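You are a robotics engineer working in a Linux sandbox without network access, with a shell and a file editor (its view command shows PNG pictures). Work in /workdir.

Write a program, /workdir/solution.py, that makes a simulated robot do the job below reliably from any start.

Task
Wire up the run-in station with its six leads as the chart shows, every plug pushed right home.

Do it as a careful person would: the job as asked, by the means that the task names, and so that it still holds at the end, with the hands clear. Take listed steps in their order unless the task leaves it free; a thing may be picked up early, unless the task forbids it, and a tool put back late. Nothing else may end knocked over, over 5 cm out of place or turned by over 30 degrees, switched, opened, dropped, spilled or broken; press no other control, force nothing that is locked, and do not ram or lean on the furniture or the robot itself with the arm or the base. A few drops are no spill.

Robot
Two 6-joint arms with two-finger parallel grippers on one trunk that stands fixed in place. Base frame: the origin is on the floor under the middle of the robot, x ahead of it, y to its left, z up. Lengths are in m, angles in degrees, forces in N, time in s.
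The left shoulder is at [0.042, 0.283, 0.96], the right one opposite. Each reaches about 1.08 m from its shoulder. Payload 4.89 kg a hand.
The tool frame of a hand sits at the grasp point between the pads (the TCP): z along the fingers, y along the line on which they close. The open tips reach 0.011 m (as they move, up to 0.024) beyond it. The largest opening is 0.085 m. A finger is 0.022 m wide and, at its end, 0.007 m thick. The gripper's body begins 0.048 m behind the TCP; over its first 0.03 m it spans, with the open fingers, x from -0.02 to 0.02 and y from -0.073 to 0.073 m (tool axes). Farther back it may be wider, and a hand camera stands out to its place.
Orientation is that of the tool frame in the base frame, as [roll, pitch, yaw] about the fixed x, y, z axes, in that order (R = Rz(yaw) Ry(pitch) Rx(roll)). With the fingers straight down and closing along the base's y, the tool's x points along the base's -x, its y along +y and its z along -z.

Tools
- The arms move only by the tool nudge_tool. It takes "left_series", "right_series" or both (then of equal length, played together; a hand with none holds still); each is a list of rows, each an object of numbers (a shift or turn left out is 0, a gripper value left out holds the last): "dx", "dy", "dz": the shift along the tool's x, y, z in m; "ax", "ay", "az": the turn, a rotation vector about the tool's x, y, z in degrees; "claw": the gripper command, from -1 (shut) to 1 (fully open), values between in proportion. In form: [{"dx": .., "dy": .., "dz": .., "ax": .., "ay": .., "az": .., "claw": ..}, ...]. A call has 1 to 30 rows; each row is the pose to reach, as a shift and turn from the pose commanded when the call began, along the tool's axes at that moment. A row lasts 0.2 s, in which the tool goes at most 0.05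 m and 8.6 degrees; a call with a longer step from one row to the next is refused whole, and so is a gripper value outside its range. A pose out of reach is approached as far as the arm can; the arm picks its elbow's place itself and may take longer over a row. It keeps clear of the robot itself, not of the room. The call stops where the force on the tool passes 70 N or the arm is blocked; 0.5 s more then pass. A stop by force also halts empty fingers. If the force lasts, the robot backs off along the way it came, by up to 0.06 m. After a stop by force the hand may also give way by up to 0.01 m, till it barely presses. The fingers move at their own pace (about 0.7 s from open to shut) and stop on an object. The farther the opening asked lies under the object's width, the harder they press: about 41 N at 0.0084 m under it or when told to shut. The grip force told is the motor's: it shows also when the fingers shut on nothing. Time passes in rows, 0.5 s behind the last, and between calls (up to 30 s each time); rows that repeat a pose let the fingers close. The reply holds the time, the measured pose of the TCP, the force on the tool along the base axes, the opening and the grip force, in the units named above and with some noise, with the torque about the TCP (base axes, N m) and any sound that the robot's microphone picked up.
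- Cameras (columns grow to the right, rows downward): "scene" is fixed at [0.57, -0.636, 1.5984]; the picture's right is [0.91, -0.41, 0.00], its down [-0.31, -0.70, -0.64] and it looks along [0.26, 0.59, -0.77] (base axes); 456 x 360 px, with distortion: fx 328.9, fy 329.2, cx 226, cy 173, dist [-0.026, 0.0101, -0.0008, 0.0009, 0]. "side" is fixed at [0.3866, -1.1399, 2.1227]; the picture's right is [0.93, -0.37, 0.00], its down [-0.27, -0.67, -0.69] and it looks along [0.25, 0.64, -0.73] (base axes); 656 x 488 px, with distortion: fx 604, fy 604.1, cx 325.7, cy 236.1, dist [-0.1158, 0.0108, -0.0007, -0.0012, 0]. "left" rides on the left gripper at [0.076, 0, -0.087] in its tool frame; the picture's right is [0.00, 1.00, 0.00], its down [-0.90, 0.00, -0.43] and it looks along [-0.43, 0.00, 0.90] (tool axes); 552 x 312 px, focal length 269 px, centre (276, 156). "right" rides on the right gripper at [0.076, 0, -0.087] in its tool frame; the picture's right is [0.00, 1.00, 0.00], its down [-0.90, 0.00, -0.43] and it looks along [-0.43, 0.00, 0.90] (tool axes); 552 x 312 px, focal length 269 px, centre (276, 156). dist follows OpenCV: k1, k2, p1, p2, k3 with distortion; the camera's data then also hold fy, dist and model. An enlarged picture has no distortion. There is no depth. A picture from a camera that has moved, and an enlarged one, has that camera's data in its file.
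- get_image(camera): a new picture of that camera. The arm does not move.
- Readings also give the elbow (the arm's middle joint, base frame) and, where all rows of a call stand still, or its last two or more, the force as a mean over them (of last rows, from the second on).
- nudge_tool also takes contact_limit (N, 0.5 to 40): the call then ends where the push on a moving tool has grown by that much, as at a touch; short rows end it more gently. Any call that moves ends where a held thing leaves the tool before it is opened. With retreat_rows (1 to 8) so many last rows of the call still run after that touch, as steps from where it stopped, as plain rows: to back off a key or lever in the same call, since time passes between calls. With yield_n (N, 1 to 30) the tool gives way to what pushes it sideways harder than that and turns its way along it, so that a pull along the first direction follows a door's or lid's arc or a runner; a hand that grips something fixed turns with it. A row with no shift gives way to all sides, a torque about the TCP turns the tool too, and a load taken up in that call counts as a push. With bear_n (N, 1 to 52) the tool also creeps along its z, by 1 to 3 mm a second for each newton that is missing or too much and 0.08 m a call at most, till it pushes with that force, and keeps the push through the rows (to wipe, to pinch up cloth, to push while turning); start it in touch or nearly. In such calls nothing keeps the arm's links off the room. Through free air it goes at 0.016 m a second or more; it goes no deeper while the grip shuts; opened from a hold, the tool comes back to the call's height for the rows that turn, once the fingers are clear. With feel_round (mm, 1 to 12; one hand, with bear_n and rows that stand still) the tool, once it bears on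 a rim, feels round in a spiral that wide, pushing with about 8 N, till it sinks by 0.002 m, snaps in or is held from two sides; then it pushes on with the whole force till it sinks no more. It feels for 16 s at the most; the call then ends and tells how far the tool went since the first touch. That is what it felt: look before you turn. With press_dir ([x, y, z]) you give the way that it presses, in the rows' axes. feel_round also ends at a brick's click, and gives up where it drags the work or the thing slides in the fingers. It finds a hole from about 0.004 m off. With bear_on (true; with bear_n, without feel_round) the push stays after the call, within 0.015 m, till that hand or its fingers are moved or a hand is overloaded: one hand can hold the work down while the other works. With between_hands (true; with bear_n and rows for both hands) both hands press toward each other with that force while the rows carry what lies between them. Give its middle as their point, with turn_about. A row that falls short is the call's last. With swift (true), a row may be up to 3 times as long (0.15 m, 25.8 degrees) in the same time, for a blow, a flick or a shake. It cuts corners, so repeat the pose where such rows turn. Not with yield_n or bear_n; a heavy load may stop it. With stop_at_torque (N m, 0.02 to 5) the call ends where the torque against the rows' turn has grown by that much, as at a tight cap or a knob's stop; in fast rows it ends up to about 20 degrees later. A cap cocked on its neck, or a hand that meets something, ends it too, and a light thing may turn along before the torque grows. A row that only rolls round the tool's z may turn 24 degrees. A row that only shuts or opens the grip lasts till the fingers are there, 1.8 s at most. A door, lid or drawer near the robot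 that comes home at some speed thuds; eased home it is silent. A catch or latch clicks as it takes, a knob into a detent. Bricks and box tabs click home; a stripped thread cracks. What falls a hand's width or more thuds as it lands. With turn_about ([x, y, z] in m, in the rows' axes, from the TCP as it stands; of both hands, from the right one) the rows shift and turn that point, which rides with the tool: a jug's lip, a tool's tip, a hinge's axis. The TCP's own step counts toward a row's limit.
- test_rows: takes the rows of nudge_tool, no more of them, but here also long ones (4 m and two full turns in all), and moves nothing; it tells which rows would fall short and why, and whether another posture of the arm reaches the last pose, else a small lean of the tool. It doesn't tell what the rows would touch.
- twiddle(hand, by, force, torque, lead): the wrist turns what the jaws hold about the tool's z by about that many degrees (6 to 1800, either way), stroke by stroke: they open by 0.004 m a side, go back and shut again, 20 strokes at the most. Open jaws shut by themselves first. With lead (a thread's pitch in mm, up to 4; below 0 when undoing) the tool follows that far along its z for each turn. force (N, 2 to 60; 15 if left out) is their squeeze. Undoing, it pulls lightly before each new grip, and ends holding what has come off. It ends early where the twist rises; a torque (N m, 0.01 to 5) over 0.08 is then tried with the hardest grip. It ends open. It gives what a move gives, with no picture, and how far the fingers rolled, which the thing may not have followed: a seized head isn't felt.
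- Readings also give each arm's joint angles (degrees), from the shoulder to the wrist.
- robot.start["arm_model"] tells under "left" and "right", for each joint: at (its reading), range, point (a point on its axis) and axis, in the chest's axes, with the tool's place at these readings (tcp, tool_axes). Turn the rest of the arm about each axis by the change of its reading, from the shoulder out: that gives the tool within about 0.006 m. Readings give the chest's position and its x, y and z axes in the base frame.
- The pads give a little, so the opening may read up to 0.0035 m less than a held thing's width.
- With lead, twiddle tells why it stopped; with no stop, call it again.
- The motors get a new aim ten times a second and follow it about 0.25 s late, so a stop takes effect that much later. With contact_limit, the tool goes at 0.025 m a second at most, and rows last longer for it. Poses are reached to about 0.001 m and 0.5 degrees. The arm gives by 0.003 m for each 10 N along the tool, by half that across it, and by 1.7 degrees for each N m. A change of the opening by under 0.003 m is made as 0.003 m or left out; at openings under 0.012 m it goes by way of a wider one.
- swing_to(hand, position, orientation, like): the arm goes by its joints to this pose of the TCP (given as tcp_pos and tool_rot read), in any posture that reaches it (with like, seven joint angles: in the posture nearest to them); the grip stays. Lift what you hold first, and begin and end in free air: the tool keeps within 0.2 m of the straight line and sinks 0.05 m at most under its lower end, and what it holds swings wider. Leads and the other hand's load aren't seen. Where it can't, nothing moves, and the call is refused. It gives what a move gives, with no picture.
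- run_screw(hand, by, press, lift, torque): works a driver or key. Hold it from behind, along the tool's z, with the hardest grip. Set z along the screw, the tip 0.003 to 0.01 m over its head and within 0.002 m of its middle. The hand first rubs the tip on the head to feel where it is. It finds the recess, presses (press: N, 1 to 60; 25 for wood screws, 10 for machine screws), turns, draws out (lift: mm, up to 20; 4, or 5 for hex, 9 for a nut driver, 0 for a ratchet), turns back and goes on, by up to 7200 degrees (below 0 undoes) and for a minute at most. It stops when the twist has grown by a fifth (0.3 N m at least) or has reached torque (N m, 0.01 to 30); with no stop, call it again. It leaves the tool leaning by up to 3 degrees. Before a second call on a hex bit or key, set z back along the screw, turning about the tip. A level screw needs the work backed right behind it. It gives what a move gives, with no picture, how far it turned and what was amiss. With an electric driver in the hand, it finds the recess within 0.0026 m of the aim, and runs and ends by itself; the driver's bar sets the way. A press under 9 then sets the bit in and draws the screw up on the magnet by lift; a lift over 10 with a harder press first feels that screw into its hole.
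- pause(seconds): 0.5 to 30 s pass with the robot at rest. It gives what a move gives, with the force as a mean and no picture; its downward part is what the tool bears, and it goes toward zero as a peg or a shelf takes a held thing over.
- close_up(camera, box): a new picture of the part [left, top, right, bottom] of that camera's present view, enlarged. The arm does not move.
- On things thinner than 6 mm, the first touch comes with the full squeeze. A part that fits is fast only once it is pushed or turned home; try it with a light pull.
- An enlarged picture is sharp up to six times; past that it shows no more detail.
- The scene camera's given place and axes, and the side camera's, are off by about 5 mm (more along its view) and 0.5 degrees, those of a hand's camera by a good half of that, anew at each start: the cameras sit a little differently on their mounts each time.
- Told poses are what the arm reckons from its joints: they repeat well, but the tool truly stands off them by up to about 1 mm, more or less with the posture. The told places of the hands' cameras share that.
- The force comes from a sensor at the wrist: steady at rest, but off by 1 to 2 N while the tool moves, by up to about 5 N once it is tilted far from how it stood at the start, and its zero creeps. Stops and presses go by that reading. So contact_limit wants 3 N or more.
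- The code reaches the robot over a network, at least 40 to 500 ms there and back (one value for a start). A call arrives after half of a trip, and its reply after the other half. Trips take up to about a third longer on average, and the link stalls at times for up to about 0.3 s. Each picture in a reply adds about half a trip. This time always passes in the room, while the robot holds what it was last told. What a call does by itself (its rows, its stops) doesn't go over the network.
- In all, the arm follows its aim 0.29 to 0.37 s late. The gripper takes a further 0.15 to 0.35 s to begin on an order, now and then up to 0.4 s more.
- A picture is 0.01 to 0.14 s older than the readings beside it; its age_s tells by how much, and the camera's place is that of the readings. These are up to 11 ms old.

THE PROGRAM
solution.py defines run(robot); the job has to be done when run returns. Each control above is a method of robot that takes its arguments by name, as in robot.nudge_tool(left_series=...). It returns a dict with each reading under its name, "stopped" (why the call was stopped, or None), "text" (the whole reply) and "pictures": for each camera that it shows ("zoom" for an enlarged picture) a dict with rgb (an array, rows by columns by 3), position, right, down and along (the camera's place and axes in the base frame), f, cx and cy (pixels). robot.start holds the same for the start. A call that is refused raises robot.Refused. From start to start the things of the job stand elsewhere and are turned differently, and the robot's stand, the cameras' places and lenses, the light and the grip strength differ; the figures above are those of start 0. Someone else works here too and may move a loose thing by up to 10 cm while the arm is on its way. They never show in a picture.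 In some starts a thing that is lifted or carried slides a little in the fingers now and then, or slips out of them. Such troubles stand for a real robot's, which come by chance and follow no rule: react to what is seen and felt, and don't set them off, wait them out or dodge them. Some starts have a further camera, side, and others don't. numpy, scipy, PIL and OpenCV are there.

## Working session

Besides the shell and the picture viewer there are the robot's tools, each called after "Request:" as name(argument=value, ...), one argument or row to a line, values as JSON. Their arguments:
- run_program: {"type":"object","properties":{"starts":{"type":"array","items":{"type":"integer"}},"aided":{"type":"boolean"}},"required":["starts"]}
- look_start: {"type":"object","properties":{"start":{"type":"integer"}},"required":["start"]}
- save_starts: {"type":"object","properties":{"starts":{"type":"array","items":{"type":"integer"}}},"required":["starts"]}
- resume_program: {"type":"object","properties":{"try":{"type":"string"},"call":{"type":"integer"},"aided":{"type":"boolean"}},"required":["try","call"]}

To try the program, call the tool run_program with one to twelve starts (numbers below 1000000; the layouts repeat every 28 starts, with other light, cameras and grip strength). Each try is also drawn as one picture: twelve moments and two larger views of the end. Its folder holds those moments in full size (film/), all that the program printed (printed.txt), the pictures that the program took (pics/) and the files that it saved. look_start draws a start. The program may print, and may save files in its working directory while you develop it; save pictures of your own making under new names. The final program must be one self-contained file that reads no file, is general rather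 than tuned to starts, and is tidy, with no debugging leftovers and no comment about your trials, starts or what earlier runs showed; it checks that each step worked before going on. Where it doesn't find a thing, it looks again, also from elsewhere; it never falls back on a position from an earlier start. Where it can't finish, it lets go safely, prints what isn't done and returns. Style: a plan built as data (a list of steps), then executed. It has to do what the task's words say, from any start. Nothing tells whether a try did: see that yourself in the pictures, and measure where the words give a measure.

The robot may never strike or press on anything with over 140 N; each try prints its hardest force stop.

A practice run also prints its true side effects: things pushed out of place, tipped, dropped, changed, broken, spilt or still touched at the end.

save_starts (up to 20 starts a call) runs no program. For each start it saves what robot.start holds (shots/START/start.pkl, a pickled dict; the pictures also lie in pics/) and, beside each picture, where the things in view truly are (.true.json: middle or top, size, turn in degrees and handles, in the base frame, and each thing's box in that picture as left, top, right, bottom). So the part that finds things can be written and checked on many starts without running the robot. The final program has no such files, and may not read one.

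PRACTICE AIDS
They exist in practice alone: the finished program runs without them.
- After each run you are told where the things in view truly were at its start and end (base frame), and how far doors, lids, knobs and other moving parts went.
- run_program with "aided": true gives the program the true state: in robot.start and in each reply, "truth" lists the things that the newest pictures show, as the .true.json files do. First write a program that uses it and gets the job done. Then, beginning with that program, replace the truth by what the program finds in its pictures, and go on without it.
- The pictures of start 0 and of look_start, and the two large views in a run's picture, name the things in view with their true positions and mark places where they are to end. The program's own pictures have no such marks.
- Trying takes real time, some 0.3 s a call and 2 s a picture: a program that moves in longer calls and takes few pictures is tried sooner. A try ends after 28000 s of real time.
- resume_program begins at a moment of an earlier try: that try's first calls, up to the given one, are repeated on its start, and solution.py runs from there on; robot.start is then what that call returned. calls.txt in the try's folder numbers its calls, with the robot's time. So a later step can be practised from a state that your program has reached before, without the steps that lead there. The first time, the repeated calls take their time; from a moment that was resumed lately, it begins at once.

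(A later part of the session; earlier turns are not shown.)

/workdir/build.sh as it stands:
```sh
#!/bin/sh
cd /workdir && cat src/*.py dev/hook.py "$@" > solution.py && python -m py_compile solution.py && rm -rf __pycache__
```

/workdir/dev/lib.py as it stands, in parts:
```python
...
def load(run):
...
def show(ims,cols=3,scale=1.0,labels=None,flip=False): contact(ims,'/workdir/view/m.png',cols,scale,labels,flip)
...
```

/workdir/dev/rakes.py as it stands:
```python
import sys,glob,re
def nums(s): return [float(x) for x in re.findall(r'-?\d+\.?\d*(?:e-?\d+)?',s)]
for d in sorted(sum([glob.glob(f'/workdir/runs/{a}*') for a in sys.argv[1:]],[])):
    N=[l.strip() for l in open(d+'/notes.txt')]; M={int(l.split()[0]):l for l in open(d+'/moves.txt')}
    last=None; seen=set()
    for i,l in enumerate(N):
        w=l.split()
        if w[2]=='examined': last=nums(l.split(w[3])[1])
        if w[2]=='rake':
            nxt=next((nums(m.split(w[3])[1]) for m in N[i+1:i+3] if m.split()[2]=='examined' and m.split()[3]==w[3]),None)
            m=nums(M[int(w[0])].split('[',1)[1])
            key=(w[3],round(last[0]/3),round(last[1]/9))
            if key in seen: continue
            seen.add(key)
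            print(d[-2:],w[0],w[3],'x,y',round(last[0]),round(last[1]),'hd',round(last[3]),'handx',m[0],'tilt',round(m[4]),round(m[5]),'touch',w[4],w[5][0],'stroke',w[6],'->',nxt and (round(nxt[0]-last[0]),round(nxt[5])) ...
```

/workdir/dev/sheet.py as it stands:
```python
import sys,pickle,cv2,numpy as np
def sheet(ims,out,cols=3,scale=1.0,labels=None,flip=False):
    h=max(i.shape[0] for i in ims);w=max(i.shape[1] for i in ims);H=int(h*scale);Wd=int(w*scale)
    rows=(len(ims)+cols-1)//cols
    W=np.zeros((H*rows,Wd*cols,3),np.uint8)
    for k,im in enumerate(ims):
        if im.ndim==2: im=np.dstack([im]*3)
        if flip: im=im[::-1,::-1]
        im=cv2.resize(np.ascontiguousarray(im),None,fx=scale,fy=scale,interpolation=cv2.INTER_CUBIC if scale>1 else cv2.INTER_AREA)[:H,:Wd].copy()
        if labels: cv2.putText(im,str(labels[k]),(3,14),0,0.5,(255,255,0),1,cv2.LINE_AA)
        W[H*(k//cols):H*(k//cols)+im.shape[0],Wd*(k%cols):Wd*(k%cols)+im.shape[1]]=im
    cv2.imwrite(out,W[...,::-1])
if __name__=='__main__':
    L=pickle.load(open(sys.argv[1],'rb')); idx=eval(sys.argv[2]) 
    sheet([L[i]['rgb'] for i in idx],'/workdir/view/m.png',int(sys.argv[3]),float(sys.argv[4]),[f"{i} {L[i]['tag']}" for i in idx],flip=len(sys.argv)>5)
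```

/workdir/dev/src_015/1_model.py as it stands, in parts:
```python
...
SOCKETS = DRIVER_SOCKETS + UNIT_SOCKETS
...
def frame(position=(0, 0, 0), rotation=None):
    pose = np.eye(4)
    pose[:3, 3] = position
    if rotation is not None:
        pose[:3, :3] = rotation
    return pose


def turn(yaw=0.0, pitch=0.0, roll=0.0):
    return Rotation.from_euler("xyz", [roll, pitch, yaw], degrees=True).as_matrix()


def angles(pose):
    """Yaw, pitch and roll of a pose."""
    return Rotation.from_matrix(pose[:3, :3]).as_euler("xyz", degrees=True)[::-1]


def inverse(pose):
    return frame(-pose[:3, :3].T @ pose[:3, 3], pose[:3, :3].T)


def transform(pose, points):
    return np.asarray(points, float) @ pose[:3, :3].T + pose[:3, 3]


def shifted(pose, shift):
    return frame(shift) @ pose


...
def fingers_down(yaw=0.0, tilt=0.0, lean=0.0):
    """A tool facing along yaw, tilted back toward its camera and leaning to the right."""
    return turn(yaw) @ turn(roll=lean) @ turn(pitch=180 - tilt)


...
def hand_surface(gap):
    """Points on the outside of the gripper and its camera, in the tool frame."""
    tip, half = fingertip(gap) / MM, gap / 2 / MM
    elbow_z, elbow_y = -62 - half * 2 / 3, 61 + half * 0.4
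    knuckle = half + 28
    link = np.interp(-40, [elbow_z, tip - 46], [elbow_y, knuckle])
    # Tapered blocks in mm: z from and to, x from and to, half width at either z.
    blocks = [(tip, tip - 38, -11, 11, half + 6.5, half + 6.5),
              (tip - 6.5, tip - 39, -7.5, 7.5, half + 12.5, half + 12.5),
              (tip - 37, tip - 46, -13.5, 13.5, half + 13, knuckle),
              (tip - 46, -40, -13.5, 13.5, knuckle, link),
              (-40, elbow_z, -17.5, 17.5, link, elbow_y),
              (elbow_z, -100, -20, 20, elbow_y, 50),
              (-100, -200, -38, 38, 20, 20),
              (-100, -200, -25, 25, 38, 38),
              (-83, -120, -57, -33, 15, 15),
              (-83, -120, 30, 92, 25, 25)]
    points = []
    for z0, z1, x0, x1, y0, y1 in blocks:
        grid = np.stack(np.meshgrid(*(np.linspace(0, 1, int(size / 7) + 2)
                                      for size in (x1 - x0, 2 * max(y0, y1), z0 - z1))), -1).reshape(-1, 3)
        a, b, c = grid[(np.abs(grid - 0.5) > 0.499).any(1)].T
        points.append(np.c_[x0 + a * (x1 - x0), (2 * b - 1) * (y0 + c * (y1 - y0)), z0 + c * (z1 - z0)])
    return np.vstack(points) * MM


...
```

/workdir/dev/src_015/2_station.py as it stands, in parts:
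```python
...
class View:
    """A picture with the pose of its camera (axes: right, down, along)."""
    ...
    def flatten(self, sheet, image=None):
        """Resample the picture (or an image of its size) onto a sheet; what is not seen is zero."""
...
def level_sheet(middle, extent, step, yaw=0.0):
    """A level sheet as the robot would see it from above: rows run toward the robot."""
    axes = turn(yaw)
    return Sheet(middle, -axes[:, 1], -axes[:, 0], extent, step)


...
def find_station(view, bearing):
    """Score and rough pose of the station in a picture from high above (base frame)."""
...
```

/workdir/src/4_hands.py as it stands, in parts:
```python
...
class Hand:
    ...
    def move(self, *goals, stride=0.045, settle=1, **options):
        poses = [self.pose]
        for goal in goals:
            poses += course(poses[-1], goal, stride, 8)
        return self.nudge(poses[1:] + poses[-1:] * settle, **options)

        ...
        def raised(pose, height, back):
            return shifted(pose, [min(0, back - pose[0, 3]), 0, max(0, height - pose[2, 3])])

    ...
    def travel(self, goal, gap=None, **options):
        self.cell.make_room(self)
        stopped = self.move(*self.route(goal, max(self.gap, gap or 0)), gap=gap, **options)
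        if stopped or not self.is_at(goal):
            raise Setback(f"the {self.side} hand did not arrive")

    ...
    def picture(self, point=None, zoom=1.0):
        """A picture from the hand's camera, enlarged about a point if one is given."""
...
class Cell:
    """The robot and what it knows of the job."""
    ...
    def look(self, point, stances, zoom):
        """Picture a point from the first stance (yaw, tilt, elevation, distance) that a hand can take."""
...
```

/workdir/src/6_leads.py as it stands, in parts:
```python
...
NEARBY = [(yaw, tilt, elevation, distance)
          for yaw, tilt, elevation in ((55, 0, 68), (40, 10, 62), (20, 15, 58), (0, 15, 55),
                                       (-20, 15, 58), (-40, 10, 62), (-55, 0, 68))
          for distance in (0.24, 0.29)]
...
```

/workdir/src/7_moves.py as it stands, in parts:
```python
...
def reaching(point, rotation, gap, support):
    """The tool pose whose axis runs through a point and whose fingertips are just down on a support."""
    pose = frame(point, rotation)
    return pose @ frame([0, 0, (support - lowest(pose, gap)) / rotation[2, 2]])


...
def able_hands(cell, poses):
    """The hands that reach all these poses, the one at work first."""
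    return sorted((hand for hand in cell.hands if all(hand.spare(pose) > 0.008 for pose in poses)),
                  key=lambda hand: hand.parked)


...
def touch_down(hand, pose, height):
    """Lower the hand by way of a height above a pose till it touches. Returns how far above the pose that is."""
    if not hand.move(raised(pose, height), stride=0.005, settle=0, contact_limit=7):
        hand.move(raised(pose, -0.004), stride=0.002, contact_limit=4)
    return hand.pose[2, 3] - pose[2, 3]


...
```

View /workdir/view/m.png

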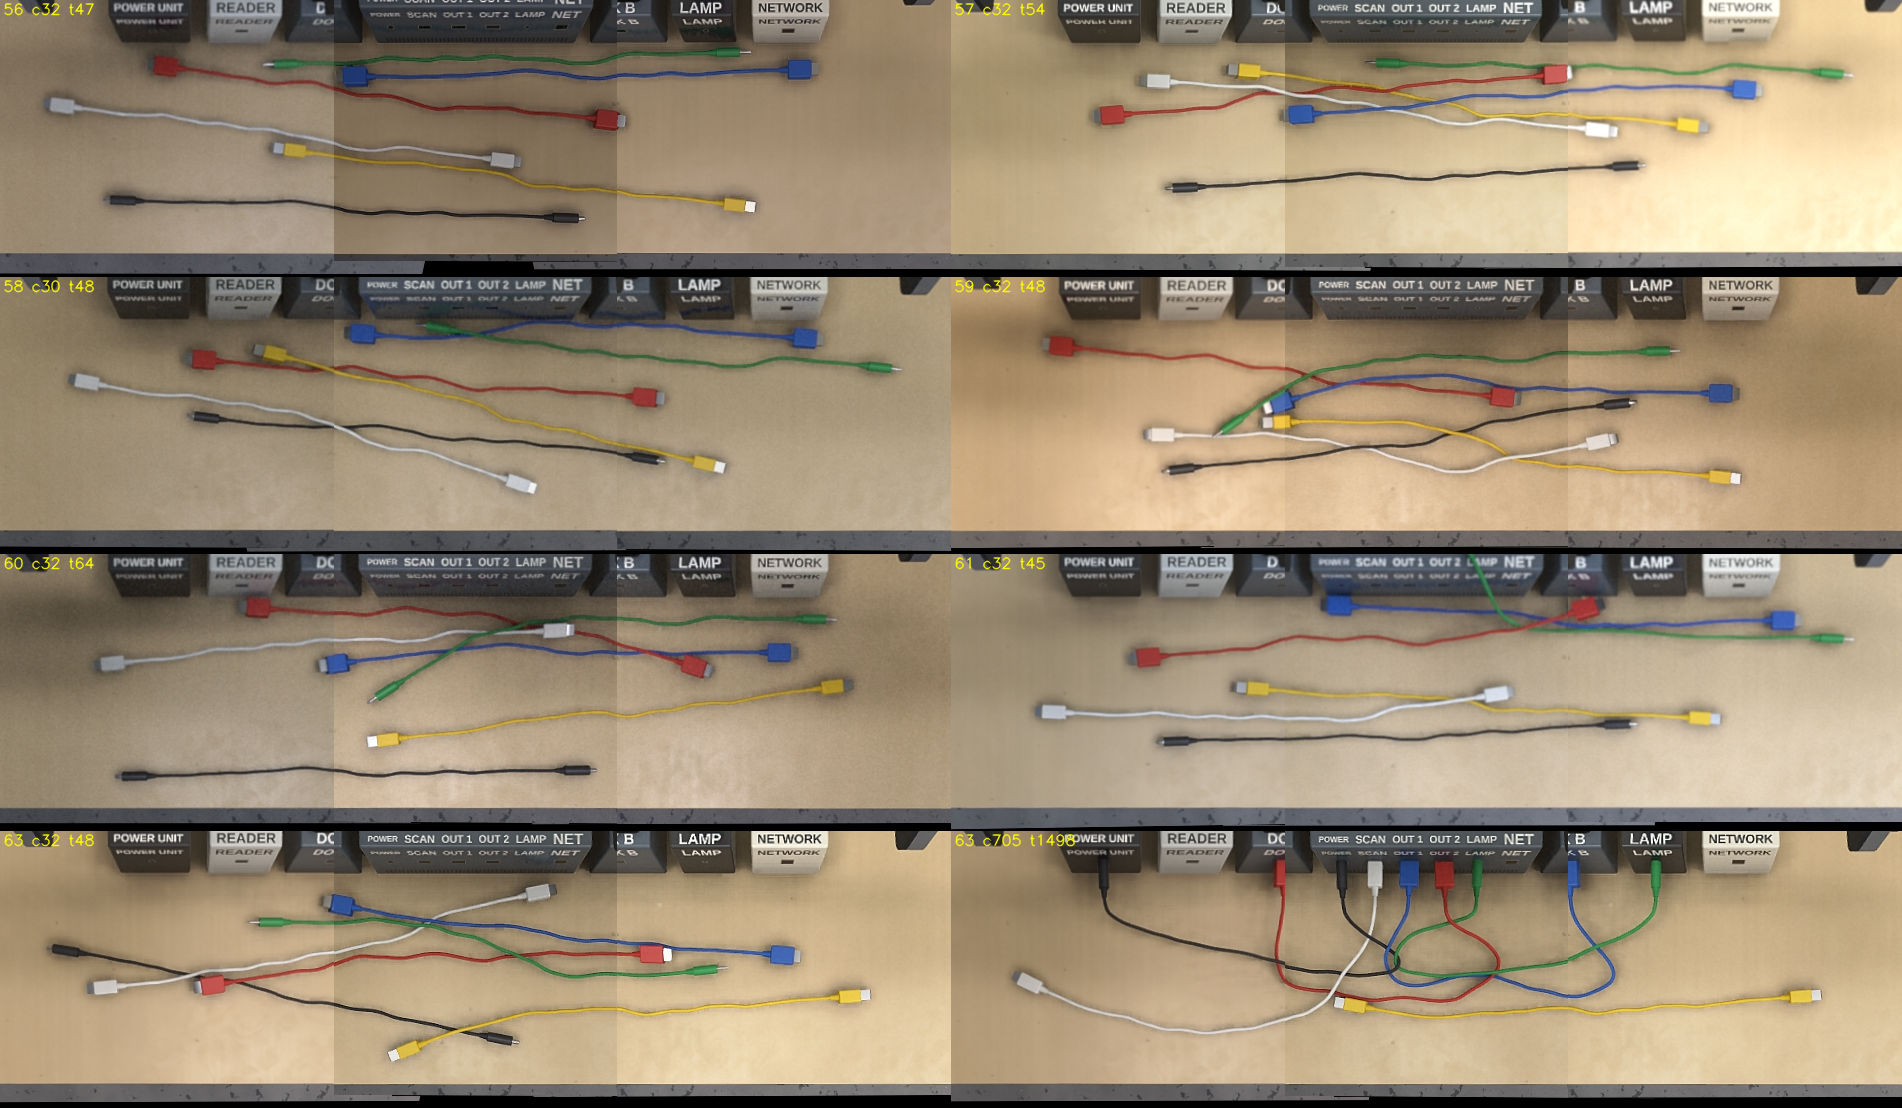

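```bash
cd /workdir/dev && python rakes.py 016 | head -50; python ins.py 016 | cut -c1-900; cat ../runs/016_start64/notes.txt | head -60 | cut -c1-170
```

```text
56 47 blue x,y -42 144 hd 90 handx -18.1 tilt 0 0 touch 3.8 F stroke 28 -> (-28, -8)
56 64 blue x,y -34 -388 hd -88 handx -13.6 tilt 0 0 touch 19.0 T stroke 36 -> (0, 8)
56 264 green x,y -26 229 hd 92 handx -13.4 tilt 0 0 touch 20.9 T stroke 47 -> None
56 393 green x,y -13 -303 hd -89 handx -18.2 tilt 0 15 touch 10.3 T stroke 10 -> (0, 0)
56 894 green x,y -25 229 hd 89 handx -13.9 tilt 0 0 touch 18.3 T stroke 44 -> None
57 71 red x,y -40 -153 hd -85 handx -20.1 tilt 0 0 touch 3.6 F stroke 30 -> (-32, 5)
57 88 yellow x,y -36 214 hd 85 handx -19.3 tilt 0 0 touch 12.6 T stroke 34 -> (-24, -3)
57 104 green x,y -25 45 hd 88 handx -13.9 tilt 0 0 touch 16.2 T stroke 46 -> (0, 0)
57 722 green x,y -42 60 hd 112 handx -17.6 tilt 0 0 touch -0.0 F stroke 28 -> (-24, 0)
58 90 blue x,y -24 -396 hd -94 handx -13.7 tilt 0 0 touch 19.7 T stroke 46 -> (0, 9)
58 250 blue x,y -18 134 hd 85 handx -14.4 tilt 0 0 touch 11.1 T stroke 52 -> (-36, -6)
58 286 green x,y -10 44 hd 81 handx -14.6 tilt 0 0 touch 12.5 T stroke 16 -> (0, 0)
58 711 blue x,y -38 -357 hd -95 handx -18.4 tilt 0 0 touch 11.2 T stroke 32 -> (-22, 8)
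59 48 green x,y -39 -278 hd -89 handx -20.2 tilt 0 -30 touch -0.5 F stroke 31 -> (-34, 0)
60 48 white x,y -42 -94 hd -88 handx -20.5 tilt 0 0 touch 4.9 F stroke 28 -> (-29, 2)
60 89 red x,y -14 261 hd 86 handx -13.2 tilt 0 0 touch 20.1 T stroke 55 -> None
60 580 red x,y -46 202 hd 88 handx -20.3 tilt 0 0 touch 0.2 F stroke 24 -> (-26, 20)
61 77 red x,y -16 -191 hd -70 handx -13.8 tilt 0 0 touch 21.6 T stroke 54 -> None
61 129 blue x,y -12 95 hd 88 handx -13.8 tilt 0 0 touch 18.8 T stroke 58 -> (0, -4)
61 311 blue x,y -10 105 hd 82 handx -13.8 tilt 0 0 touch 18.4 T stroke 60 -> (0, 2)
61 739 blue x,y -15 120 hd 75 handx -13.8 tilt 0 0 touch 19.4 T stroke 55 -> (0, -5)
63 47 blue x,y -39 160 hd 79 handx -13.6 tilt 0 0 touch 19.3 T stroke 31 -> (0, -8)
63 131 white x,y -23 -74 hd -78 handx -14.5 tilt 0 0 touch 17.0 T stroke 47 -> None
64 63 blue x,y -28 82 hd 82 handx -13.6 tilt 0 0 touch 17.6 T stroke 42 -> (0, 12)
64 75 blue x,y -28 82 hd 82 handx -12.9 tilt 0 0 touch 21.0 T stroke 42 -> (0, 12)
64 111 blue x,y -40 83 hd 85 handx -19.7 tilt 0 0 touch 10.7 T stroke 30 -> (-17, -2)
64 128 red x,y -26 -122 hd -92 handx -13.8 tilt 0 0 touch 22.1 T stroke 44 -> None
64 271 green x,y -16 177 hd 91 handx -13.5 tilt 0 0 touch 16.5 T stroke 28 -> (0, 0)
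64 331 green x,y -16 178 hd 92 handx -14.2 tilt 0 0 touch 12.2 T stroke 28 -> None
64 532 green x,y -10 -354 hd -89 handx -13.7 tilt 0 0 touch 21.8 T stroke 14 -> None
white 11 fit mean [ 0.2 -0.1 -0.   0.4  1.2  0.1 14.1] sd [0.6 0.3 0.2 1.2 0.8 0.2 2.9] | off [-0.7  0.   0.4] [1.3 0.4 0.3] felt 1 {26: 9, 12: 1, 38: 1}
red 14 fit mean [ 0.3 -0.2  0.1 -0.4 -0.3  0.  12.9] sd [0.9 0.3 0.3 1.4 0.5 0.2 3.6] | off [-0.2  0.3  1.1] [1.5 0.8 1.1] felt 8 {26: 9, 38: 5}
blue 13 fit mean [ 0.3 -0.1  0.   0.5  0.1  0.  12.5] sd [0.8 0.2 0.3 0.9 0.1 0.1 4.2] | off [-0.4  0.   1.2] [2.5 0.9 1.8] felt 9 {99: 2, 26: 6, 46: 2, 38: 3}
black 14 fit mean [ 0.6 -0.1  0.1  0.   1.  -0.1 16.7] sd [0.6 0.3 0.2 0.  0.4 0.1 1.3] | off [ 0.6  0.  -0.3] [1.2 0.6 0.8] felt 1 {26: 12, 12: 2}
yellow 12 fit mean [ 1.1 -0.2  0.4  0.1 -0.4  0.1 14.4] sd [0.8 0.2 0.2 0.3 0.5 0.1 1.8] | off [-0.9  0.2  0.2] [1.8 0.3 0.7] felt 1 {26: 9, 99: 1, 38: 1, 12: 1}
green 12 fit mean [ 0.8 -0.2  0.4  0.  -0.4  0.1 11.9] sd [0.6 0.3 0.2 0.  0.1 0.1 2.9] | off [ 0.7  0.1 -0.1] [2.  0.3 0.9] felt 0 {26: 10, 12: 1, 99: 1}
hover white [-0.3  0.  -0.1] [2.4 1.8 1.2] [12. 27. 40.]
hover red [-0.8  0.   0.1] [0.6 0.2 0.5] [15.  18.7 21. ]
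hover blue [-0.9 -0.1 -0.2] [1.  0.3 0.6] [16. 22. 47.]
hover black [-0.2 -0.1  0. ] [0.8 0.3 0.3] [13.  16.4 19. ]
hover yellow [-0.5  0.  -0.1] [0.7 0.3 0.3] [12.  23.6 31. ]
hover green [-0.4  0.  -0.1] [0.6 0.3 0.2] [ 8. 10. 12.]
touch [-1.  -0.6  0.   0.7  2.6]
standing DRIVER OUT 1 [(0.8, 0.09), (-4.3, 0.12), (1.5, 0.27), (1.6, 0.26)] | DRIVER NET [(-6.3, 0.12), (0.5, 0.11), (0.1, 0.11), (0.4, 0.11)] | NETWORK [(-0.1, 0.1), (0.3, 0.1)] | LAMP [(5.0, 0.24), (-3.5, 0.08), (-3.3, 0.08), (3.8, 0.26)] | DOCK B [(1.7, 0.29), (2.1, 0.3)] | DRIVER LAMP [(1.3, 0.09), (1.2, 0.09)] | DRIVER OUT 2 [(-0.5, 0.13), (-1.0, 0.13)] | DRIVER SCAN [(-0.6, 0.09), (-0.5, 0.09)] | DRIVER POWER [(1.1, 0.08), (1.1, 0.08)] | DOCK A [(0.7, 0.24), (0.5, 0.14)] | READER [(-0.6, 0.11), (-0.2, 0.09)] | POWER UNIT [(1.1, 0.07), (0.8, 0.09)]
53 v25 survey black [[-188, 420, 6, 90], [-227, -107, 6, -90]]
53 v25 survey white [[-136, 272, 4, 98], [-87, -257, 4, -82]]
53 v25 survey blue [[-26, 82, 6, 82], [-24, -448, 6, -90]]
53 v25 survey red [[-89, 405, 6, 98], [-25, -119, 5, -97]]
53 v25 survey green [[-17, 177, 5, 90], [-10, -354, 5, -90]]
53 v25 survey yellow [[-229, 193, 6, 90], [-190, -336, 6, -82]]
53 v25 STEP draw_out DRIVER OUT 1 80.6
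57 v27 examined blue [-28.2  81.7   9.4] [82.2 -0.9  2.8] True 0.19
59 v28 ways [(45, 'rake'), (319, 'cable'), (326, 'cable'), (347, 'cable'), (356, 'cable')]
63 v28 rake blue 17.6 True 42
69 v30 examined blue [-28.5  81.8   9.1] [82.3 -0.6 11.7] True 0.22
71 v31 ways [(76, 'rake'), (325, 'cable'), (331, 'cable'), (349, 'cable'), (370, 'cable')]
75 v31 rake blue 21.0 True 42
81 v33 examined blue [-28.7  82.1   9.5] [82.5 -0.8 11.9] True 0.22
83 v34 ways [(107, 'rake'), (275, 'cable'), (339, 'cable'), (342, 'cable'), (351, 'cable')]
87 v34 rake blue 17.6 True 41
93 v36 examined blue [-28.5  82.1   9.2] [82.6 -1.1 12.6] True 0.21
95 v37 ways [(138, 'rake'), (343, 'cable'), (355, 'cable'), (356, 'cable'), (357, 'cable')]
99 v37 rake blue 13.2 True 41
105 v39 examined blue [-40.4  83.    8. ] [84.8 -1.  -6.4] True 0.18
107 v40 ways [(69, 'rake')]
111 v40 rake blue 10.7 True 30
117 v42 examined blue [-57.4  82.8   7.6] [92.  -0.6 -2.2] True 0.17
117 v42 STEP draw_out DRIVER OUT 2 207.5
122 v44 examined red [ -25.6 -122.5    8.4] [-92.1   0.9  10.6] True 0.22
124 v45 ways [(45, 'rake'), (83, 'cable'), (87, 'cable'), (90, 'cable'), (94, 'cable')]
128 v45 rake red 22.1 True 44
129 v45 SETBACK something is in the fingers' way
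153 v55 survey black [[-188, 420, 6, 90], [-227, -107, 6, -90]]
153 v55 survey white [[-136, 272, 4, 98], [-87, -255, 4, -82]]
153 v55 survey blue [[-56, 84, 6, 90], [-24, -448, 6, -90]]
153 v55 survey red [[-89, 403, 6, 98], [-24, -124, 6, -90]]
153 v55 survey green [[-16, 176, 5, 90], [-9, -353, 5, -90]]
153 v55 survey yellow [[-229, 193, 6, 90], [-190, -336, 6, -82]]
153 v55 STEP draw_out DRIVER OUT 2 271.7
158 v57 examined red [ -25.7 -122.8    8.6] [-92.1   0.8  10.3] True 0.19
160 v58 ways [(76, 'rake'), (83, 'cable'), (87, 'cable'), (90, 'cable'), (94, 'cable')]
163 v58 rake red 22.9 True 44
164 v58 SETBACK something is in the fingers' way
188 v68 survey black [[-187, 421, 6, 90], [-227, -107, 6, -90]]
188 v68 survey white [[-136, 272, 4, 98], [-87, -255, 4, -82]]
188 v68 survey blue [[-56, 84, 6, 90], [-24, -448, 6, -90]]
188 v68 survey red [[-88, 402, 6, 98], [-24, -122, 6, -90]]
188 v68 survey green [[-16, 178, 5, 90], [-9, -353, 5, -90]]
188 v68 survey yellow [[-229, 193, 6, 90], [-190, -336, 6, -82]]
188 v68 STEP draw_out DRIVER OUT 2 333.6
193 v70 examined red [ -25.6 -122.6    8.4] [-92.2   0.4  10. ] True 0.25
195 v71 ways [(83, 'cable'), (86, 'cable'), (90, 'cable'), (94, 'cable'), (97, 'cable')]
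199 v71 touch 0.5 2.0
201 v71 closed 2.7 35.9
201 v71 move aside red [ -25.6 -122.6    8.4] [-135.  -152.6    5.5] -92.0 (0,)
212 v73 examined red [-133.9 -155.5   -1.7] [-93.3   0.   11.3] False 0.06
212 v73 SETBACK the red plug is no longer where it was
235 v83 survey black [[-188, 420, 6, 90], [-227, -107, 6, -90]]
235 v83 survey white [[-136, 272, 4, 98], [-87, -257, 4, -82]]
235 v83 survey blue [[-57, 83, 6, 82], [-23, -447, 6, -82]]
235 v83 survey red [[-100, 358, 6, 68], [-35, -101, 6, -38]]
235 v83 survey green [[-16, 178, 5, 90], [-9, -355, 5, -90]]
235 v83 survey yellow [[-229, 193, 6, 90], [-190, -336, 6, -82]]
235 v83 STEP draw_out DOCK B 427.6
```

```bash
cd /workdir/dev && ls ../shots | tr '\n' ' '; ls ../shots/0; python - <<'E'
import json,glob,numpy as np,pickle
from lib import *
f=sorted(glob.glob('/workdir/shots/0/pics/*.true.json')); print(f)
print(json.load(open(f[0]))[:3] if isinstance(json.load(open(f[0])),list) else list(json.load(open(f[0])).items())[:2])
E
```

```text
0 1 10 11 12 13 14 15 16 17 18 19 2 20 21 22 23 24 25 26 27 3 4 5 6 7 8 9 pics
start.pkl
['/workdir/shots/0/pics/000_left.true.json', '/workdir/shots/0/pics/000_right.true.json', '/workdir/shots/0/pics/000_scene.true.json', '/workdir/shots/0/pics/000_side.true.json']
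[('time_s', 0.0), ('things', [{'name': 'black station lead', 'centre': [0.689, 0.108, 0.743], 'corners': [[0.698, 0.35, 0.746], [0.679, -0.134, 0.746], [0.679, -0.134, 0.746], [0.698, 0.35, 0.746]], 'top_z': 0.746, 'box': [62, 104, 367, 115]}, {'name': 'black lead plug', 'centre': [0.699, 0.373, 0.746], 'size': [0.012, 0.012, 0.05], 'yaw': -2.0, 'tilt': 90, 'foot_top_z': [0.739, 0.753], 'box': [367, 110, 398, 118]}, {'name': 'black lead plug', 'centre': [0.678, -0.157, 0.746], 'size': [0.012, 0.012, 0.05], 'yaw': 178.0, 'tilt': 90, 'foot_top_z': [0.739, 0.753], 'box': [31, 100, 64, 109]}, {'name': 'white station lead', 'centre': [0.78, 0.182, 0.742], 'corners': [[0.809, 0.424, 0.744], [0.75, -0.06, 0.744], [0.75, -0.06, 0.744], [0.809, 0.424, 0.744]], 'top_z': 0.745, 'box': [121, 145, 400, 175]}, {'name': 'white lead plug', 'centre': [0.812, 0.446, 0.744], 'size': [0.016, 0.009, 0.047], 'yaw': -7.0, 'tilt': 90, 'foot_top_z': [0.74, 0.749], 'box': [400, 170, 427, 181]}, {'name': 'white lead plug', 'centre': [0.747, -0.081, 0.744], 'size': [0.016, 0.009, 0.047], 'yaw': 173.0, 'tilt': 90, 'foot_top_z': [0.74, 0.749], 'box': [92, 139, 122, 150]}, {'name': 'blue station lead', 'centre': [0.851, -0.172, 0.743], 'corners': [[0.847, 0.072, 0.745], [0.847, 0.072, 0.745], [0.855, -0.416, 0.745], [0.855, -0.416, 0.745]], 'top_z': 0.746, 'box': [0, 193, 204, 199]}, {'name': 'blue lead plug', 'centre': [0.847, 0.094, 0.745], 'size': [0.021, 0.011, 0.047], 'yaw': 1.0, 'tilt': 90, 'foot_top_z': [0.74, 0.751], 'box': [204, 188, 230, 200]}, {'name': 'blue lead plug', 'centre': [0.855, -0.437, 0.745], 'size': [0.021, 0.011, 0.047], 'yaw': -179.0, 'tilt': 90, 'foot_top_z': [0.74, 0.751]}, {'name': 'red station lead', 'centre': [0.825, 0.058, 0.743], 'corners': [[0.856, 0.3, 0.745], [0.798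, -0.184, 0.745], [0.798, -0.184, 0.745], [0.856, 0.3, 0.745]], 'top_z': 0.746, 'box': [57, 171, 328, 198]}, {'name': 'red lead plug', 'centre': [0.859, 0.322, 0.745], 'size': [0.021, 0.011, 0.047], 'yaw': -7.0, 'tilt': 90, 'foot_top_z': [0.74, 0.751], 'box': [328, 192, 354, 205]}, {'name': 'red lead plug', 'centre': [0.795, -0.206, 0.745], 'size': [0.021, 0.011, 0.047], 'yaw': 173.0, 'tilt': 90, 'foot_top_z': [0.74, 0.751], 'box': [29, 164, 59, 177]}, {'name': 'green station lead', 'centre': [0.87, -0.087, 0.743], 'corners': [[0.863, 0.157, 0.745], [0.863, 0.157, 0.745], [0.875, -0.33, 0.745], [0.875, -0.33, 0.745]], 'top_z': 0.746, 'box': [0, 200, 251, 209]}, {'name': 'green lead plug', 'centre': [0.862, 0.181, 0.745], 'size': [0.011, 0.011, 0.052], 'yaw': 1.0, 'tilt': 90, 'foot_top_z': [0.739, 0.752], 'box': [251, 197, 279, 204]}, {'name': 'green lead plug', 'centre': [0.876, -0.354, 0.745], 'size': [0.011, 0.011, 0.052], 'yaw': -179.0, 'tilt': 90, 'foot_top_z': [0.739, 0.752]}, {'name': 'yellow station lead', 'centre': [0.726, -0.096, 0.743], 'corners': [[0.756, 0.149, 0.746], [0.696, -0.34, 0.746], [0.696, -0.34, 0.746], [0.756, 0.149, 0.746]], 'top_z': 0.747, 'box': [0, 119, 243, 149]}])]
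```

```bash
cd /workdir/dev && cat > lay.py <<'E'
from lib import *
import json
def layout(s):
    T={}
    for f in glob.glob(f'/workdir/shots/{s}/pics/*.true.json'):
        for t in json.load(open(f))['things']: T[t['name'],tuple(t.get('centre') or t.get('top') or ())]=t
    return list(T.values())
if __name__=='__main__':
    L=layout(0); print(sorted({t['name'] for t in L}))
    print([t for t in L if 'driver' in t['name'].lower()][:2])
E
python lay.py | cut -c1-1500
```

```text
['black lead plug', 'black station lead', 'blue lead plug', 'blue station lead', 'green lead plug', 'green station lead', 'red lead plug', 'red station lead', 'white lead plug', 'white station lead', 'yellow station lead']
[]
```

```bash
cd /workdir/dev && cat > lay2.py <<'E'
from lay import *
ims=[];lab=[]
for s in range(28):
    st=pickle.load(open(f'/workdir/shots/{s}/start.pkl','rb'))
    v=View(st['pictures']['scene'])
    L=layout(s); P=np.array([t['centre'] for t in L if 'plug' in t['name']])
    bearing=-45 if P[:,1].mean()<-.3 else 0
    sc,pose=find_station(v,bearing)
    v.pose=inverse(pose)@v.told
    sh=level_sheet([-.09,0,.005],(1.14,.36),.0024)
    im=cv2.resize(v.flatten(sh),None,fx=1,fy=1)
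    ims.append(im); lab.append(f'{s} {sc:.2f} x{pose[0,3]:.2f} y{pose[1,3]:.2f} {angles(pose)[0]:.0f}')
    print(lab[-1],end=' | ')
show(ims,4,1,lab,True)
E
python lay2.py
```

```text
0 0.83 x0.90 y-0.05 0 | 1 0.87 x0.84 y0.06 0 | 2 0.83 x0.62 y-0.56 -46 | 3 0.46 x0.82 y-0.07 -0 | 4 0.88 x0.83 y-0.10 -0 | 5 0.83 x0.84 y0.01 0 | 6 0.86 x0.83 y0.10 0 | 7 0.73 x0.82 y-0.01 0 | 8 0.84 x0.84 y-0.09 0 | 9 0.56 x0.89 y-0.01 -1 | 10 0.52 x0.85 y-0.37 3 | 11 0.85 x0.84 y-0.10 -0 | 12 0.84 x0.83 y0.05 0 | 13 0.00 x0.86 y0.08 0 | 14 0.82 x0.89 y-0.15 0 | 15 0.83 x0.90 y0.04 1 | 16 0.00 x0.85 y-0.07 -6 | 17 0.72 x0.86 y-0.18 -3 | 18 0.74 x0.84 y-0.10 0 | 19 0.71 x0.90 y-0.04 0 | 20 0.85 x0.89 y-0.06 -0 | 21 0.48 x0.79 y0.14 0 | 22 0.83 x0.84 y-0.04 -1 | 23 0.84 x0.83 y0.30 -0 | 24 0.87 x0.84 y-0.01 0 | 25 0.87 x0.90 y0.04 0 | 26 0.80 x0.83 y-0.01 1 | 27 0.88 x0.89 y0.05 -0 | 
```

View /workdir/view/m.png

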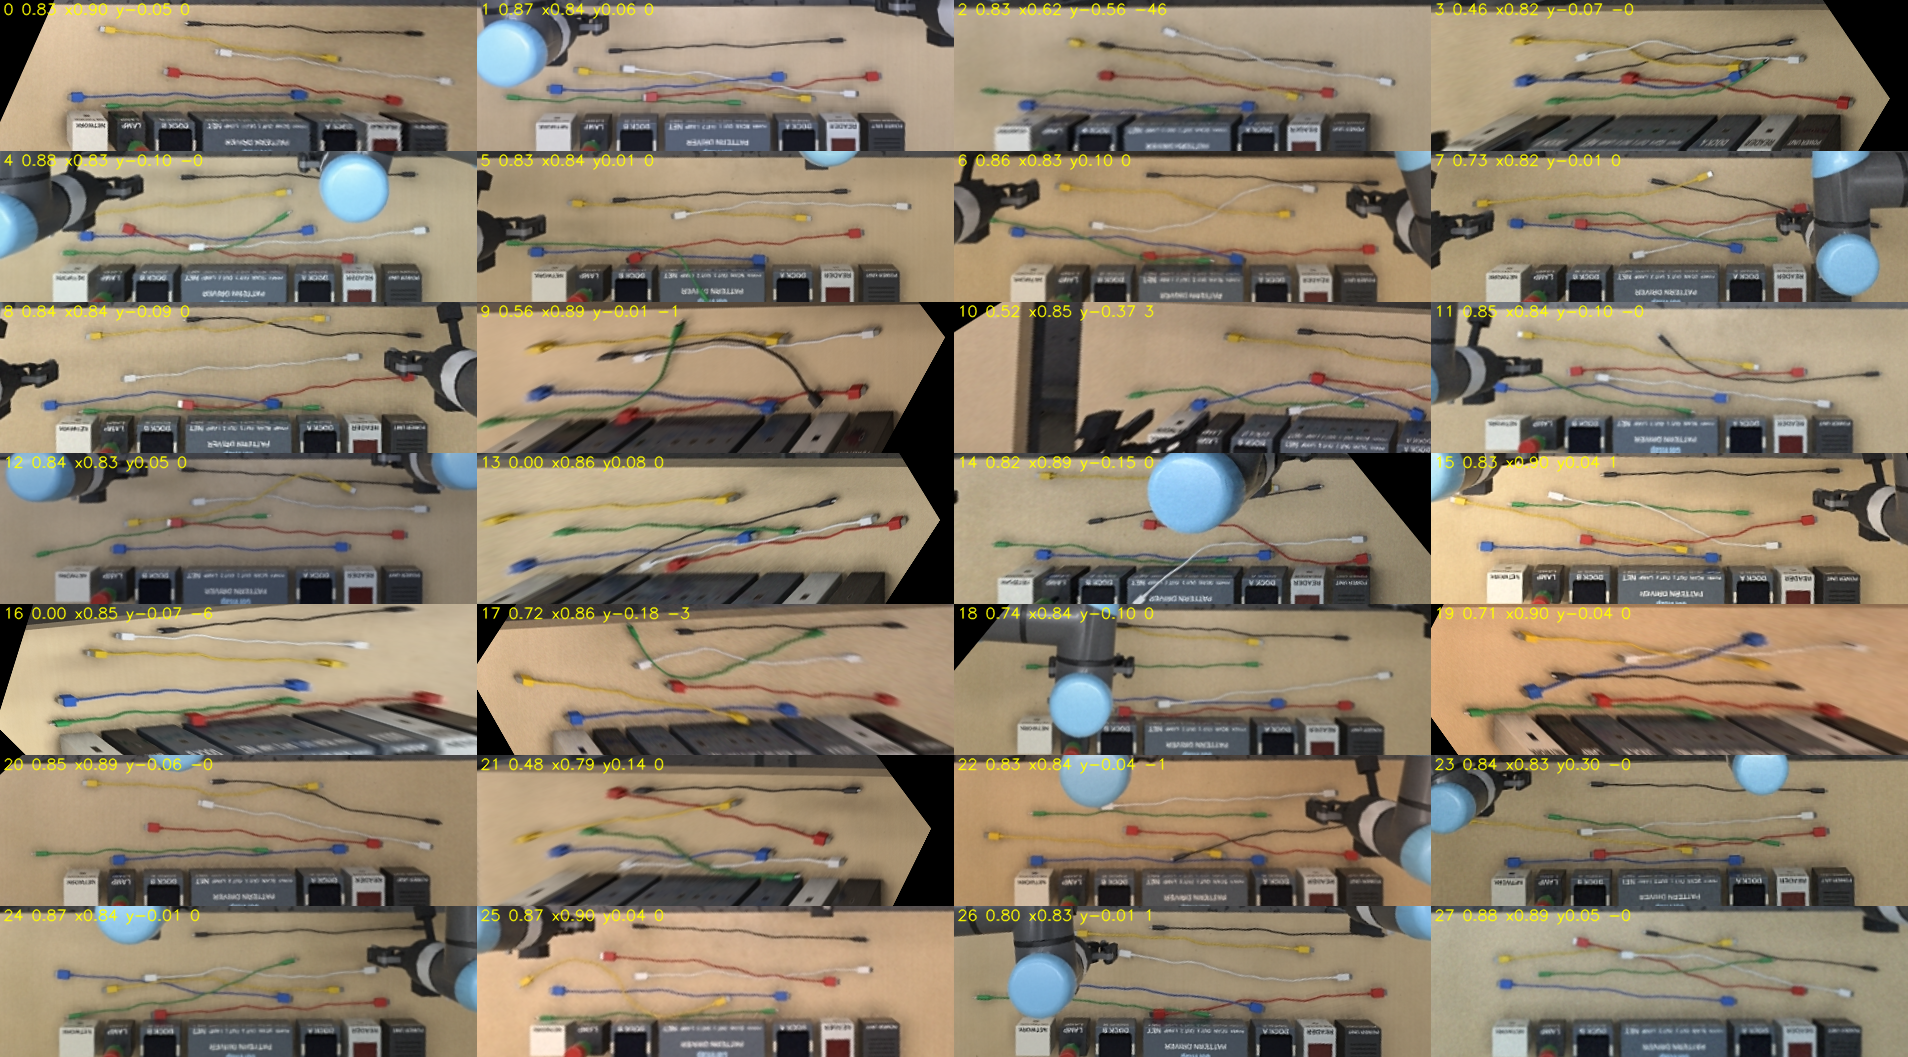

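```bash
cd /workdir/dev && cat e8.py; grep -n "green" ../runs/016_start64/notes.txt | grep -v survey | cut -c1-150 | head -30; sed -n 48,58p ../runs/016_start64/calls.txt | cut -c1-150
```

```text
def run(robot):
    b=Bot(robot); t0=time.time()
    def tr(p,c,q):
        t=min([t for t in p['truth'] if t['name']==c+' lead plug'],key=lambda t:np.linalg.norm(np.array(t['centre'])[:2]-q[:2]))
        print('   TRUE',c,t['centre'],t['yaw'],t['tilt'],t['foot_top_z']); return np.array(t['centre'])
    b.move('right',[0.5,-0.5,1.15],ori(0))
    for h,c,q,lean,F in (('left','red',[0.859,0.322,0.751],0,6),('left','green',[0.862,0.181,0.751],0,6),('right','green',[0.876,-0.354,0.751],30,6),('right','blue',[0.855,-0.437,0.751],0,15)):
        q=np.array(q); R=ori(0,0,lean); tip=np.array([min(q[0],0.873),q[1],q[2]])
        b.move(h,tip-R[:,2]*0.024+[-0.05,0,0.17],R,claw=-1,hold=2)
        tr(b.zoom_at(h,q,2,'before'),c,q)
        b.move(h,tip-R[:,2]*0.024+[-0.05,0,0.02],R,step=0.02,hold=1)
        b.move(h,tip-R[:,2]*0.024+[0,0,0.012],R,step=0.01,hold=1,contact_limit=10)
        b.move(h,tip-R[:,2]*0.024+[0,0,-0.006],R,step=0.002,contact_limit=4)
        p,Q=b.pose(h)
        b.move(h,p-[0,0,F*0.0003],Q,hold=2)
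        p2=p-[0,0,F*0.0003]
        d=Q.T@np.array([-0.05,0,-F*0.0003]); n=10
        b.r=robot.nudge_tool(**{h+'_series':[dict(dx=d[0]*(i+1)/n,dy=d[1]*(i+1)/n,dz=d[2]*(i+1)/n) for i in range(n)]},bear_n=F,press_dir=[float(v) for v in Q.T@np.array([0,0,-1.])]); b.show(h)
        p,Q=b.pose(h); b.move(h,p+[0,0,0.17],R)
        tr(b.zoom_at(h,q,2,'after'),c,q)
        if h=='left' and c=='green': b.move(h,[0.5,0.5,1.15],ori(0))
    b.save()
    print('real',time.time()-t0)
69:265 v91 examined green [-16.4 177.3   7.8] [91.2 -1.6 -0. ] True 0.06
71:271 v92 rake green 16.5 True 28
72:277 v94 examined green [-16.3 177.7   7.1] [91.6 -3.8 -0.1] True 0.2
74:283 v95 rake green 16.6 True 28
75:289 v97 examined green [-16.1 177.6   6.3] [91.6 -3.6 -0. ] True 0.21
77:295 v98 rake green 17.2 True 27
78:301 v100 examined green [-16.3 177.7   6.9] [91.7 -3.6 -0.1] True 0.17
80:307 v101 rake green 16.2 True 28
81:313 v103 examined green [-16.3 177.5   6.5] [91.6 -3.7 -0.1] True 0.21
83:319 v104 rake green 14.8 True 28
84:325 v106 examined green [-16.5 177.6   6.7] [91.6 -3.7 -0.1] True 0.19
86:331 v107 rake green 12.2 True 28
87:333 v107 SETBACK the green plug stays hemmed in
95:361 v119 examined green [-16.3 177.1   7.5] [91.3 -2.  -0. ] True 0.06
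97:367 v120 rake green 15.9 True 28
98:373 v122 examined green [-16.5 177.8   6.7] [91.6 -3.9 -0.1] True 0.24
100:379 v123 rake green 14.9 True 28
101:385 v125 examined green [-16.4 177.8   6.2] [91.7 -4.2 -0.1] True 0.26
103:391 v126 rake green 14.0 True 28
104:397 v128 examined green [-16.5 177.7   6.2] [91.6 -3.6 -0.1] True 0.22
106:403 v129 rake green 15.7 True 28
107:409 v131 examined green [-16.4 177.6   6.9] [91.4 -2.9 -0. ] True 0.14
109:415 v132 rake green 15.6 True 28
110:421 v134 examined green [-16.3 177.6   6.2] [91.6 -3.6 -0.1] True 0.22
112:427 v135 rake green 17.3 True 28
113:429 v135 SETBACK the green plug stays hemmed in
121:457 v147 examined green [-16.6 177.5   8.3] [91.2 -1.4 -0. ] True 0.1
123:463 v148 rake green 16.1 True 28
124:469 v150 examined green [-16.4 177.7   6.9] [91.5 -3.1 -0. ] True 0.14
126:475 v151 rake green 13.0 True 28
48 71.9 s close_up
49 74.9 s nudge_tool
50 75.0 s close_up
51 78.7 s nudge_tool
52 80.6 s nudge_tool
53 80.7 s close_up
54 84.1 s nudge_tool
55 84.2 s close_up
56 89.1 s nudge_tool
57 89.1 s close_up
58 92.7 s nudge_tool
```

```bash
cd /workdir && python - <<'E'
import re
p='src/1_model.py'; s=open(p).read()
old=s[s.index("    link = np.interp(-40"):s.index("              (elbow_z, -100")]
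new='''    # Tapered blocks in mm: z from and to, x from and to, half width at either z.
    blocks = [(tip, tip - 38, -11, 11, half + 6.5, half + 6.5),
              (tip - 6.5, tip - 39, -7.5, 7.5, half + 12.5, half + 12.5),
              (tip - 37, tip - 46, -13.5, 13.5, half + 13, knuckle),
              (tip - 42, tip - 46, -17.5, 17.5, knuckle - 6, knuckle),
              (tip - 46, elbow_z, -17.5, 17.5, knuckle, elbow_y),
'''
s=s.replace(old,new); open(p,'w').write(s)
E
cat > dev/state.py <<'E'
# prints code that restores the calibration of a run: python state.py RUN
from lib import *
V=load(sys.argv[1]); S={}
for v in V:
    if 'calibrate' not in v.tag and 'locate' not in v.tag: S[v.side]=(v.station.tolist(),v.mount.tolist())
tone=[v.tone for v in V if v.tone is not None][-1].tolist()
print(f'''
def restore(robot, plugged=()):
    cell = Cell(robot); cell.located = True; S = {S!r}
    for h in cell.both:
        if h.side in S:
            h.station, h.mount = map(np.array, S[h.side]); cell.hands.append(h); h.tones = [np.array({tone})]
        else: h.station = np.array(list(S.values())[0][0])
    cell.plugged = {{s for s in SOCKETS if s.name in plugged}}; cell.pressed = set(cell.plugged)
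    return cell
def true(cell, lead, near):
    h = cell.hands[0]
    T = [inverse(h.station) @ frame(t['centre'], turn(t['yaw'] + 90)) for t in cell.reply.get('truth') or [] if t['name'] == lead + ' lead plug']
    if not T: return None
    T = min(T, key=lambda p: np.linalg.norm(p[:2, 3] - near[:2])); return np.r_[T[:3, 3] * 1e3, angles(T)[0]]
''')
E
cd dev && python state.py 016_start64 > /tmp/st.py && cat > /tmp/x.py <<'E'
def run(robot):
    cell = restore(robot)
    def see(lead, at):
        cell.look(np.array(at), [(s * y, *r) for s in (1,) for y, *r in NEARBY[4:]], 2)
        t = true(cell, lead, np.array(at)); print('   true', lead, t); return t[:3] * 1e-3
    def drag(at, top, tilt, strokes, press):
        lean = 0
        pose = reaching([-0.0135, at[1], top], fingers_down(0, tilt, lean), 0, 0)
        pose = shifted(pose, [-0.002 - transform(pose, hand_surface(0.0))[:, 0].max(), 0, 0])
        hand = able_hands(cell, [pose])[0]
        above = raised(pose, 0.022)
        hand.travel(shifted(above, [-0.04, 0, 0.06]), gap=0, settle=0)
        hand.move(shifted(above, [-0.02, 0, 0]), above, stride=0.015, contact_limit=8)
        t = touch_down(hand, pose, top + 0.006); z = hand.force
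        p = raised(hand.pose, -press)
        r = hand.move(p, *[shifted(p, s) for s in strokes], stride=0.005, contact_limit=25)
        print('drag', at, 'x', round(pose[0, 3] * 1e3, 1), 'touch', round(t * 1e3, 1), r, hand.force - z, hand.pose[:3, 3] * 1e3)
        hand.picture(np.array(at), 1.5)
        hand.move(raised(hand.pose, 0.02), shifted(hand.pose, [-0.02, 0, 0.08]), stride=0.02, settle=0)
    a = see('green', [-0.016, 0.177, 0.005])
    drag(a, 0.0105, 10, [[-0.05, 0, 0]], 0.002); a = see('green', a)
    b = see('green', [-0.010, -0.354, 0.005])
    drag(b, 0.0105, 10, [[-0.05, 0, 0]], 0.002); b = see('green', b)
    drag(b + [0, 0.036, 0], 0.004, 8, [[-0.05, 0, 0]], 0.001); b = see('green', b)
    drag(b + [0, 0.036, 0], 0.004, 8, [[0, -0.06, 0]], 0.001); b = see('green', b + [0, -0.06, 0])
    drag(b, 0.0105, 10, [[0, -0.06, 0]], 0.002); b = see('green', b + [0, -0.06, 0])
E
cd .. && ./build.sh /tmp/st.py /tmp/x.py
```

```text
(no output)
```

Request:
resume_program(
  try="016_start64",
  call=3,
  aided=true,
)

```text
start 64: the program ran to its end; ended at 99 s after 51 calls; force stops 0; side effects: none; picture: runs/017_start64/film.png
truly, at the start (base frame, m): black station lead middle [0.632, 0.057, 0.743]; black lead plug middle [0.65, 0.32, 0.746], turned -4.0 degrees; black lead plug middle [0.611, -0.205, 0.746], turned -176.0 degrees; white station lead middle [0.726, -0.091, 0.742]; white lead plug middle [0.702, 0.173, 0.744], turned 5.0 degrees; white lead plug middle [0.75, -0.356, 0.744], turned -175.0 degrees; blue station lead middle [0.797, -0.283, 0.743]; blue lead plug middle [0.81, -0.019, 0.747], turned -7.0 degrees; blue lead plug middle [0.814, -0.547, 0.745], turned -176.0 degrees; red station lead middle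 [0.787, 0.042, 0.743]; red lead plug middle [0.749, 0.305, 0.745], turned 5.0 degrees; red lead plug middle [0.813, -0.219, 0.747], turned 173.0 degrees; green station lead middle [0.826, -0.188, 0.743]; green lead plug middle [0.822, 0.08, 0.745], turned 1.0 degrees; green lead plug middle [0.828, -0.456, 0.745], turned -179.0 degrees; yellow station lead middle [0.63, -0.171, 0.744]
truly, at the end (base frame, m): black station lead middle [0.632, 0.057, 0.743]; black lead plug middle [0.65, 0.32, 0.746], turned -4.0 degrees; black lead plug middle [0.611, -0.205, 0.746], turned -176.0 degrees; white station lead middle [0.725, -0.091, 0.742]; white lead plug middle [0.702, 0.173, 0.744], turned 5.0 degrees; white lead plug middle [0.734, -0.356, 0.744], turned 173.0 degrees; blue station lead middle [0.77, -0.286, 0.743]; blue lead plug middle [0.808, -0.025, 0.746], turned -7.0 degrees; blue lead plug middle [0.784, -0.542, 0.745], turned -157.0 degrees; red station lead middle [0.765, 0.036, 0.743]; red lead plug middle [0.747, 0.296, 0.745], turned -8.0 degrees; red lead plug middle [0.813, -0.221, 0.747], turned 177.0 degrees; green station lead middle [0.826, -0.188, 0.743]; green lead plug middle [0.822, 0.08, 0.746], turned 1.0 degrees; green lead plug middle [0.829, -0.456, 0.746], turned -179.0 degrees; yellow station lead middle [0.63, -0.171, 0.744]
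   true green [-15.2 180.2   4.3  91. ]
drag [-0.   0.2  0. ] x -43.7 touch -0.4 None [2.5 0.2 3.3] [-92.3 180.   24.8]
   true green [-15.2 180.2   5.3  91. ]
   true green [  -7.9 -355.8    5.3  -89. ]
drag [-0.  -0.4  0. ] x -43.7 touch 1.5 None [0.8 0.  2.2] [ -92.8 -356.5   26.1]
   true green [  -7.9 -355.8    5.3  -89. ]
drag [-0.  -0.3  0. ] x -46.9 touch 0.8 None [ 1.4 -0.2  2.2] [ -96.2 -320.3   25.5]
   true green [  -7.9 -355.8    5.3  -89. ]
drag [-0.  -0.3  0. ] x -46.9 touch 0.6 None [-0.1  1.4  1.6] [ -47.4 -380.1   25.4]
   true green [  -7.9 -355.8    5.3  -89. ]
drag [-0.  -0.4  0. ] x -43.7 touch 0.6 None [-0.5  3.4  4.4] [ -44.1 -415.7   25.7]
   true green [  -7.9 -355.8    5.3  -89. ]
```

```bash
cd /workdir && python - <<'E'
s=open('/tmp/x.py').read()
s=s.replace("pose = shifted(pose, [-0.002 - transform(pose, hand_surface(0.0))[:, 0].max(), 0, 0])","P = transform(pose, hand_surface(0.0)); pose = shifted(pose, [-0.002 - P[P[:, 2] < 0.068, 0].max(), 0, 0])")
open('/tmp/x.py','w').write(s)
E
./build.sh /tmp/st.py /tmp/x.py
```

```text
(no output)
```

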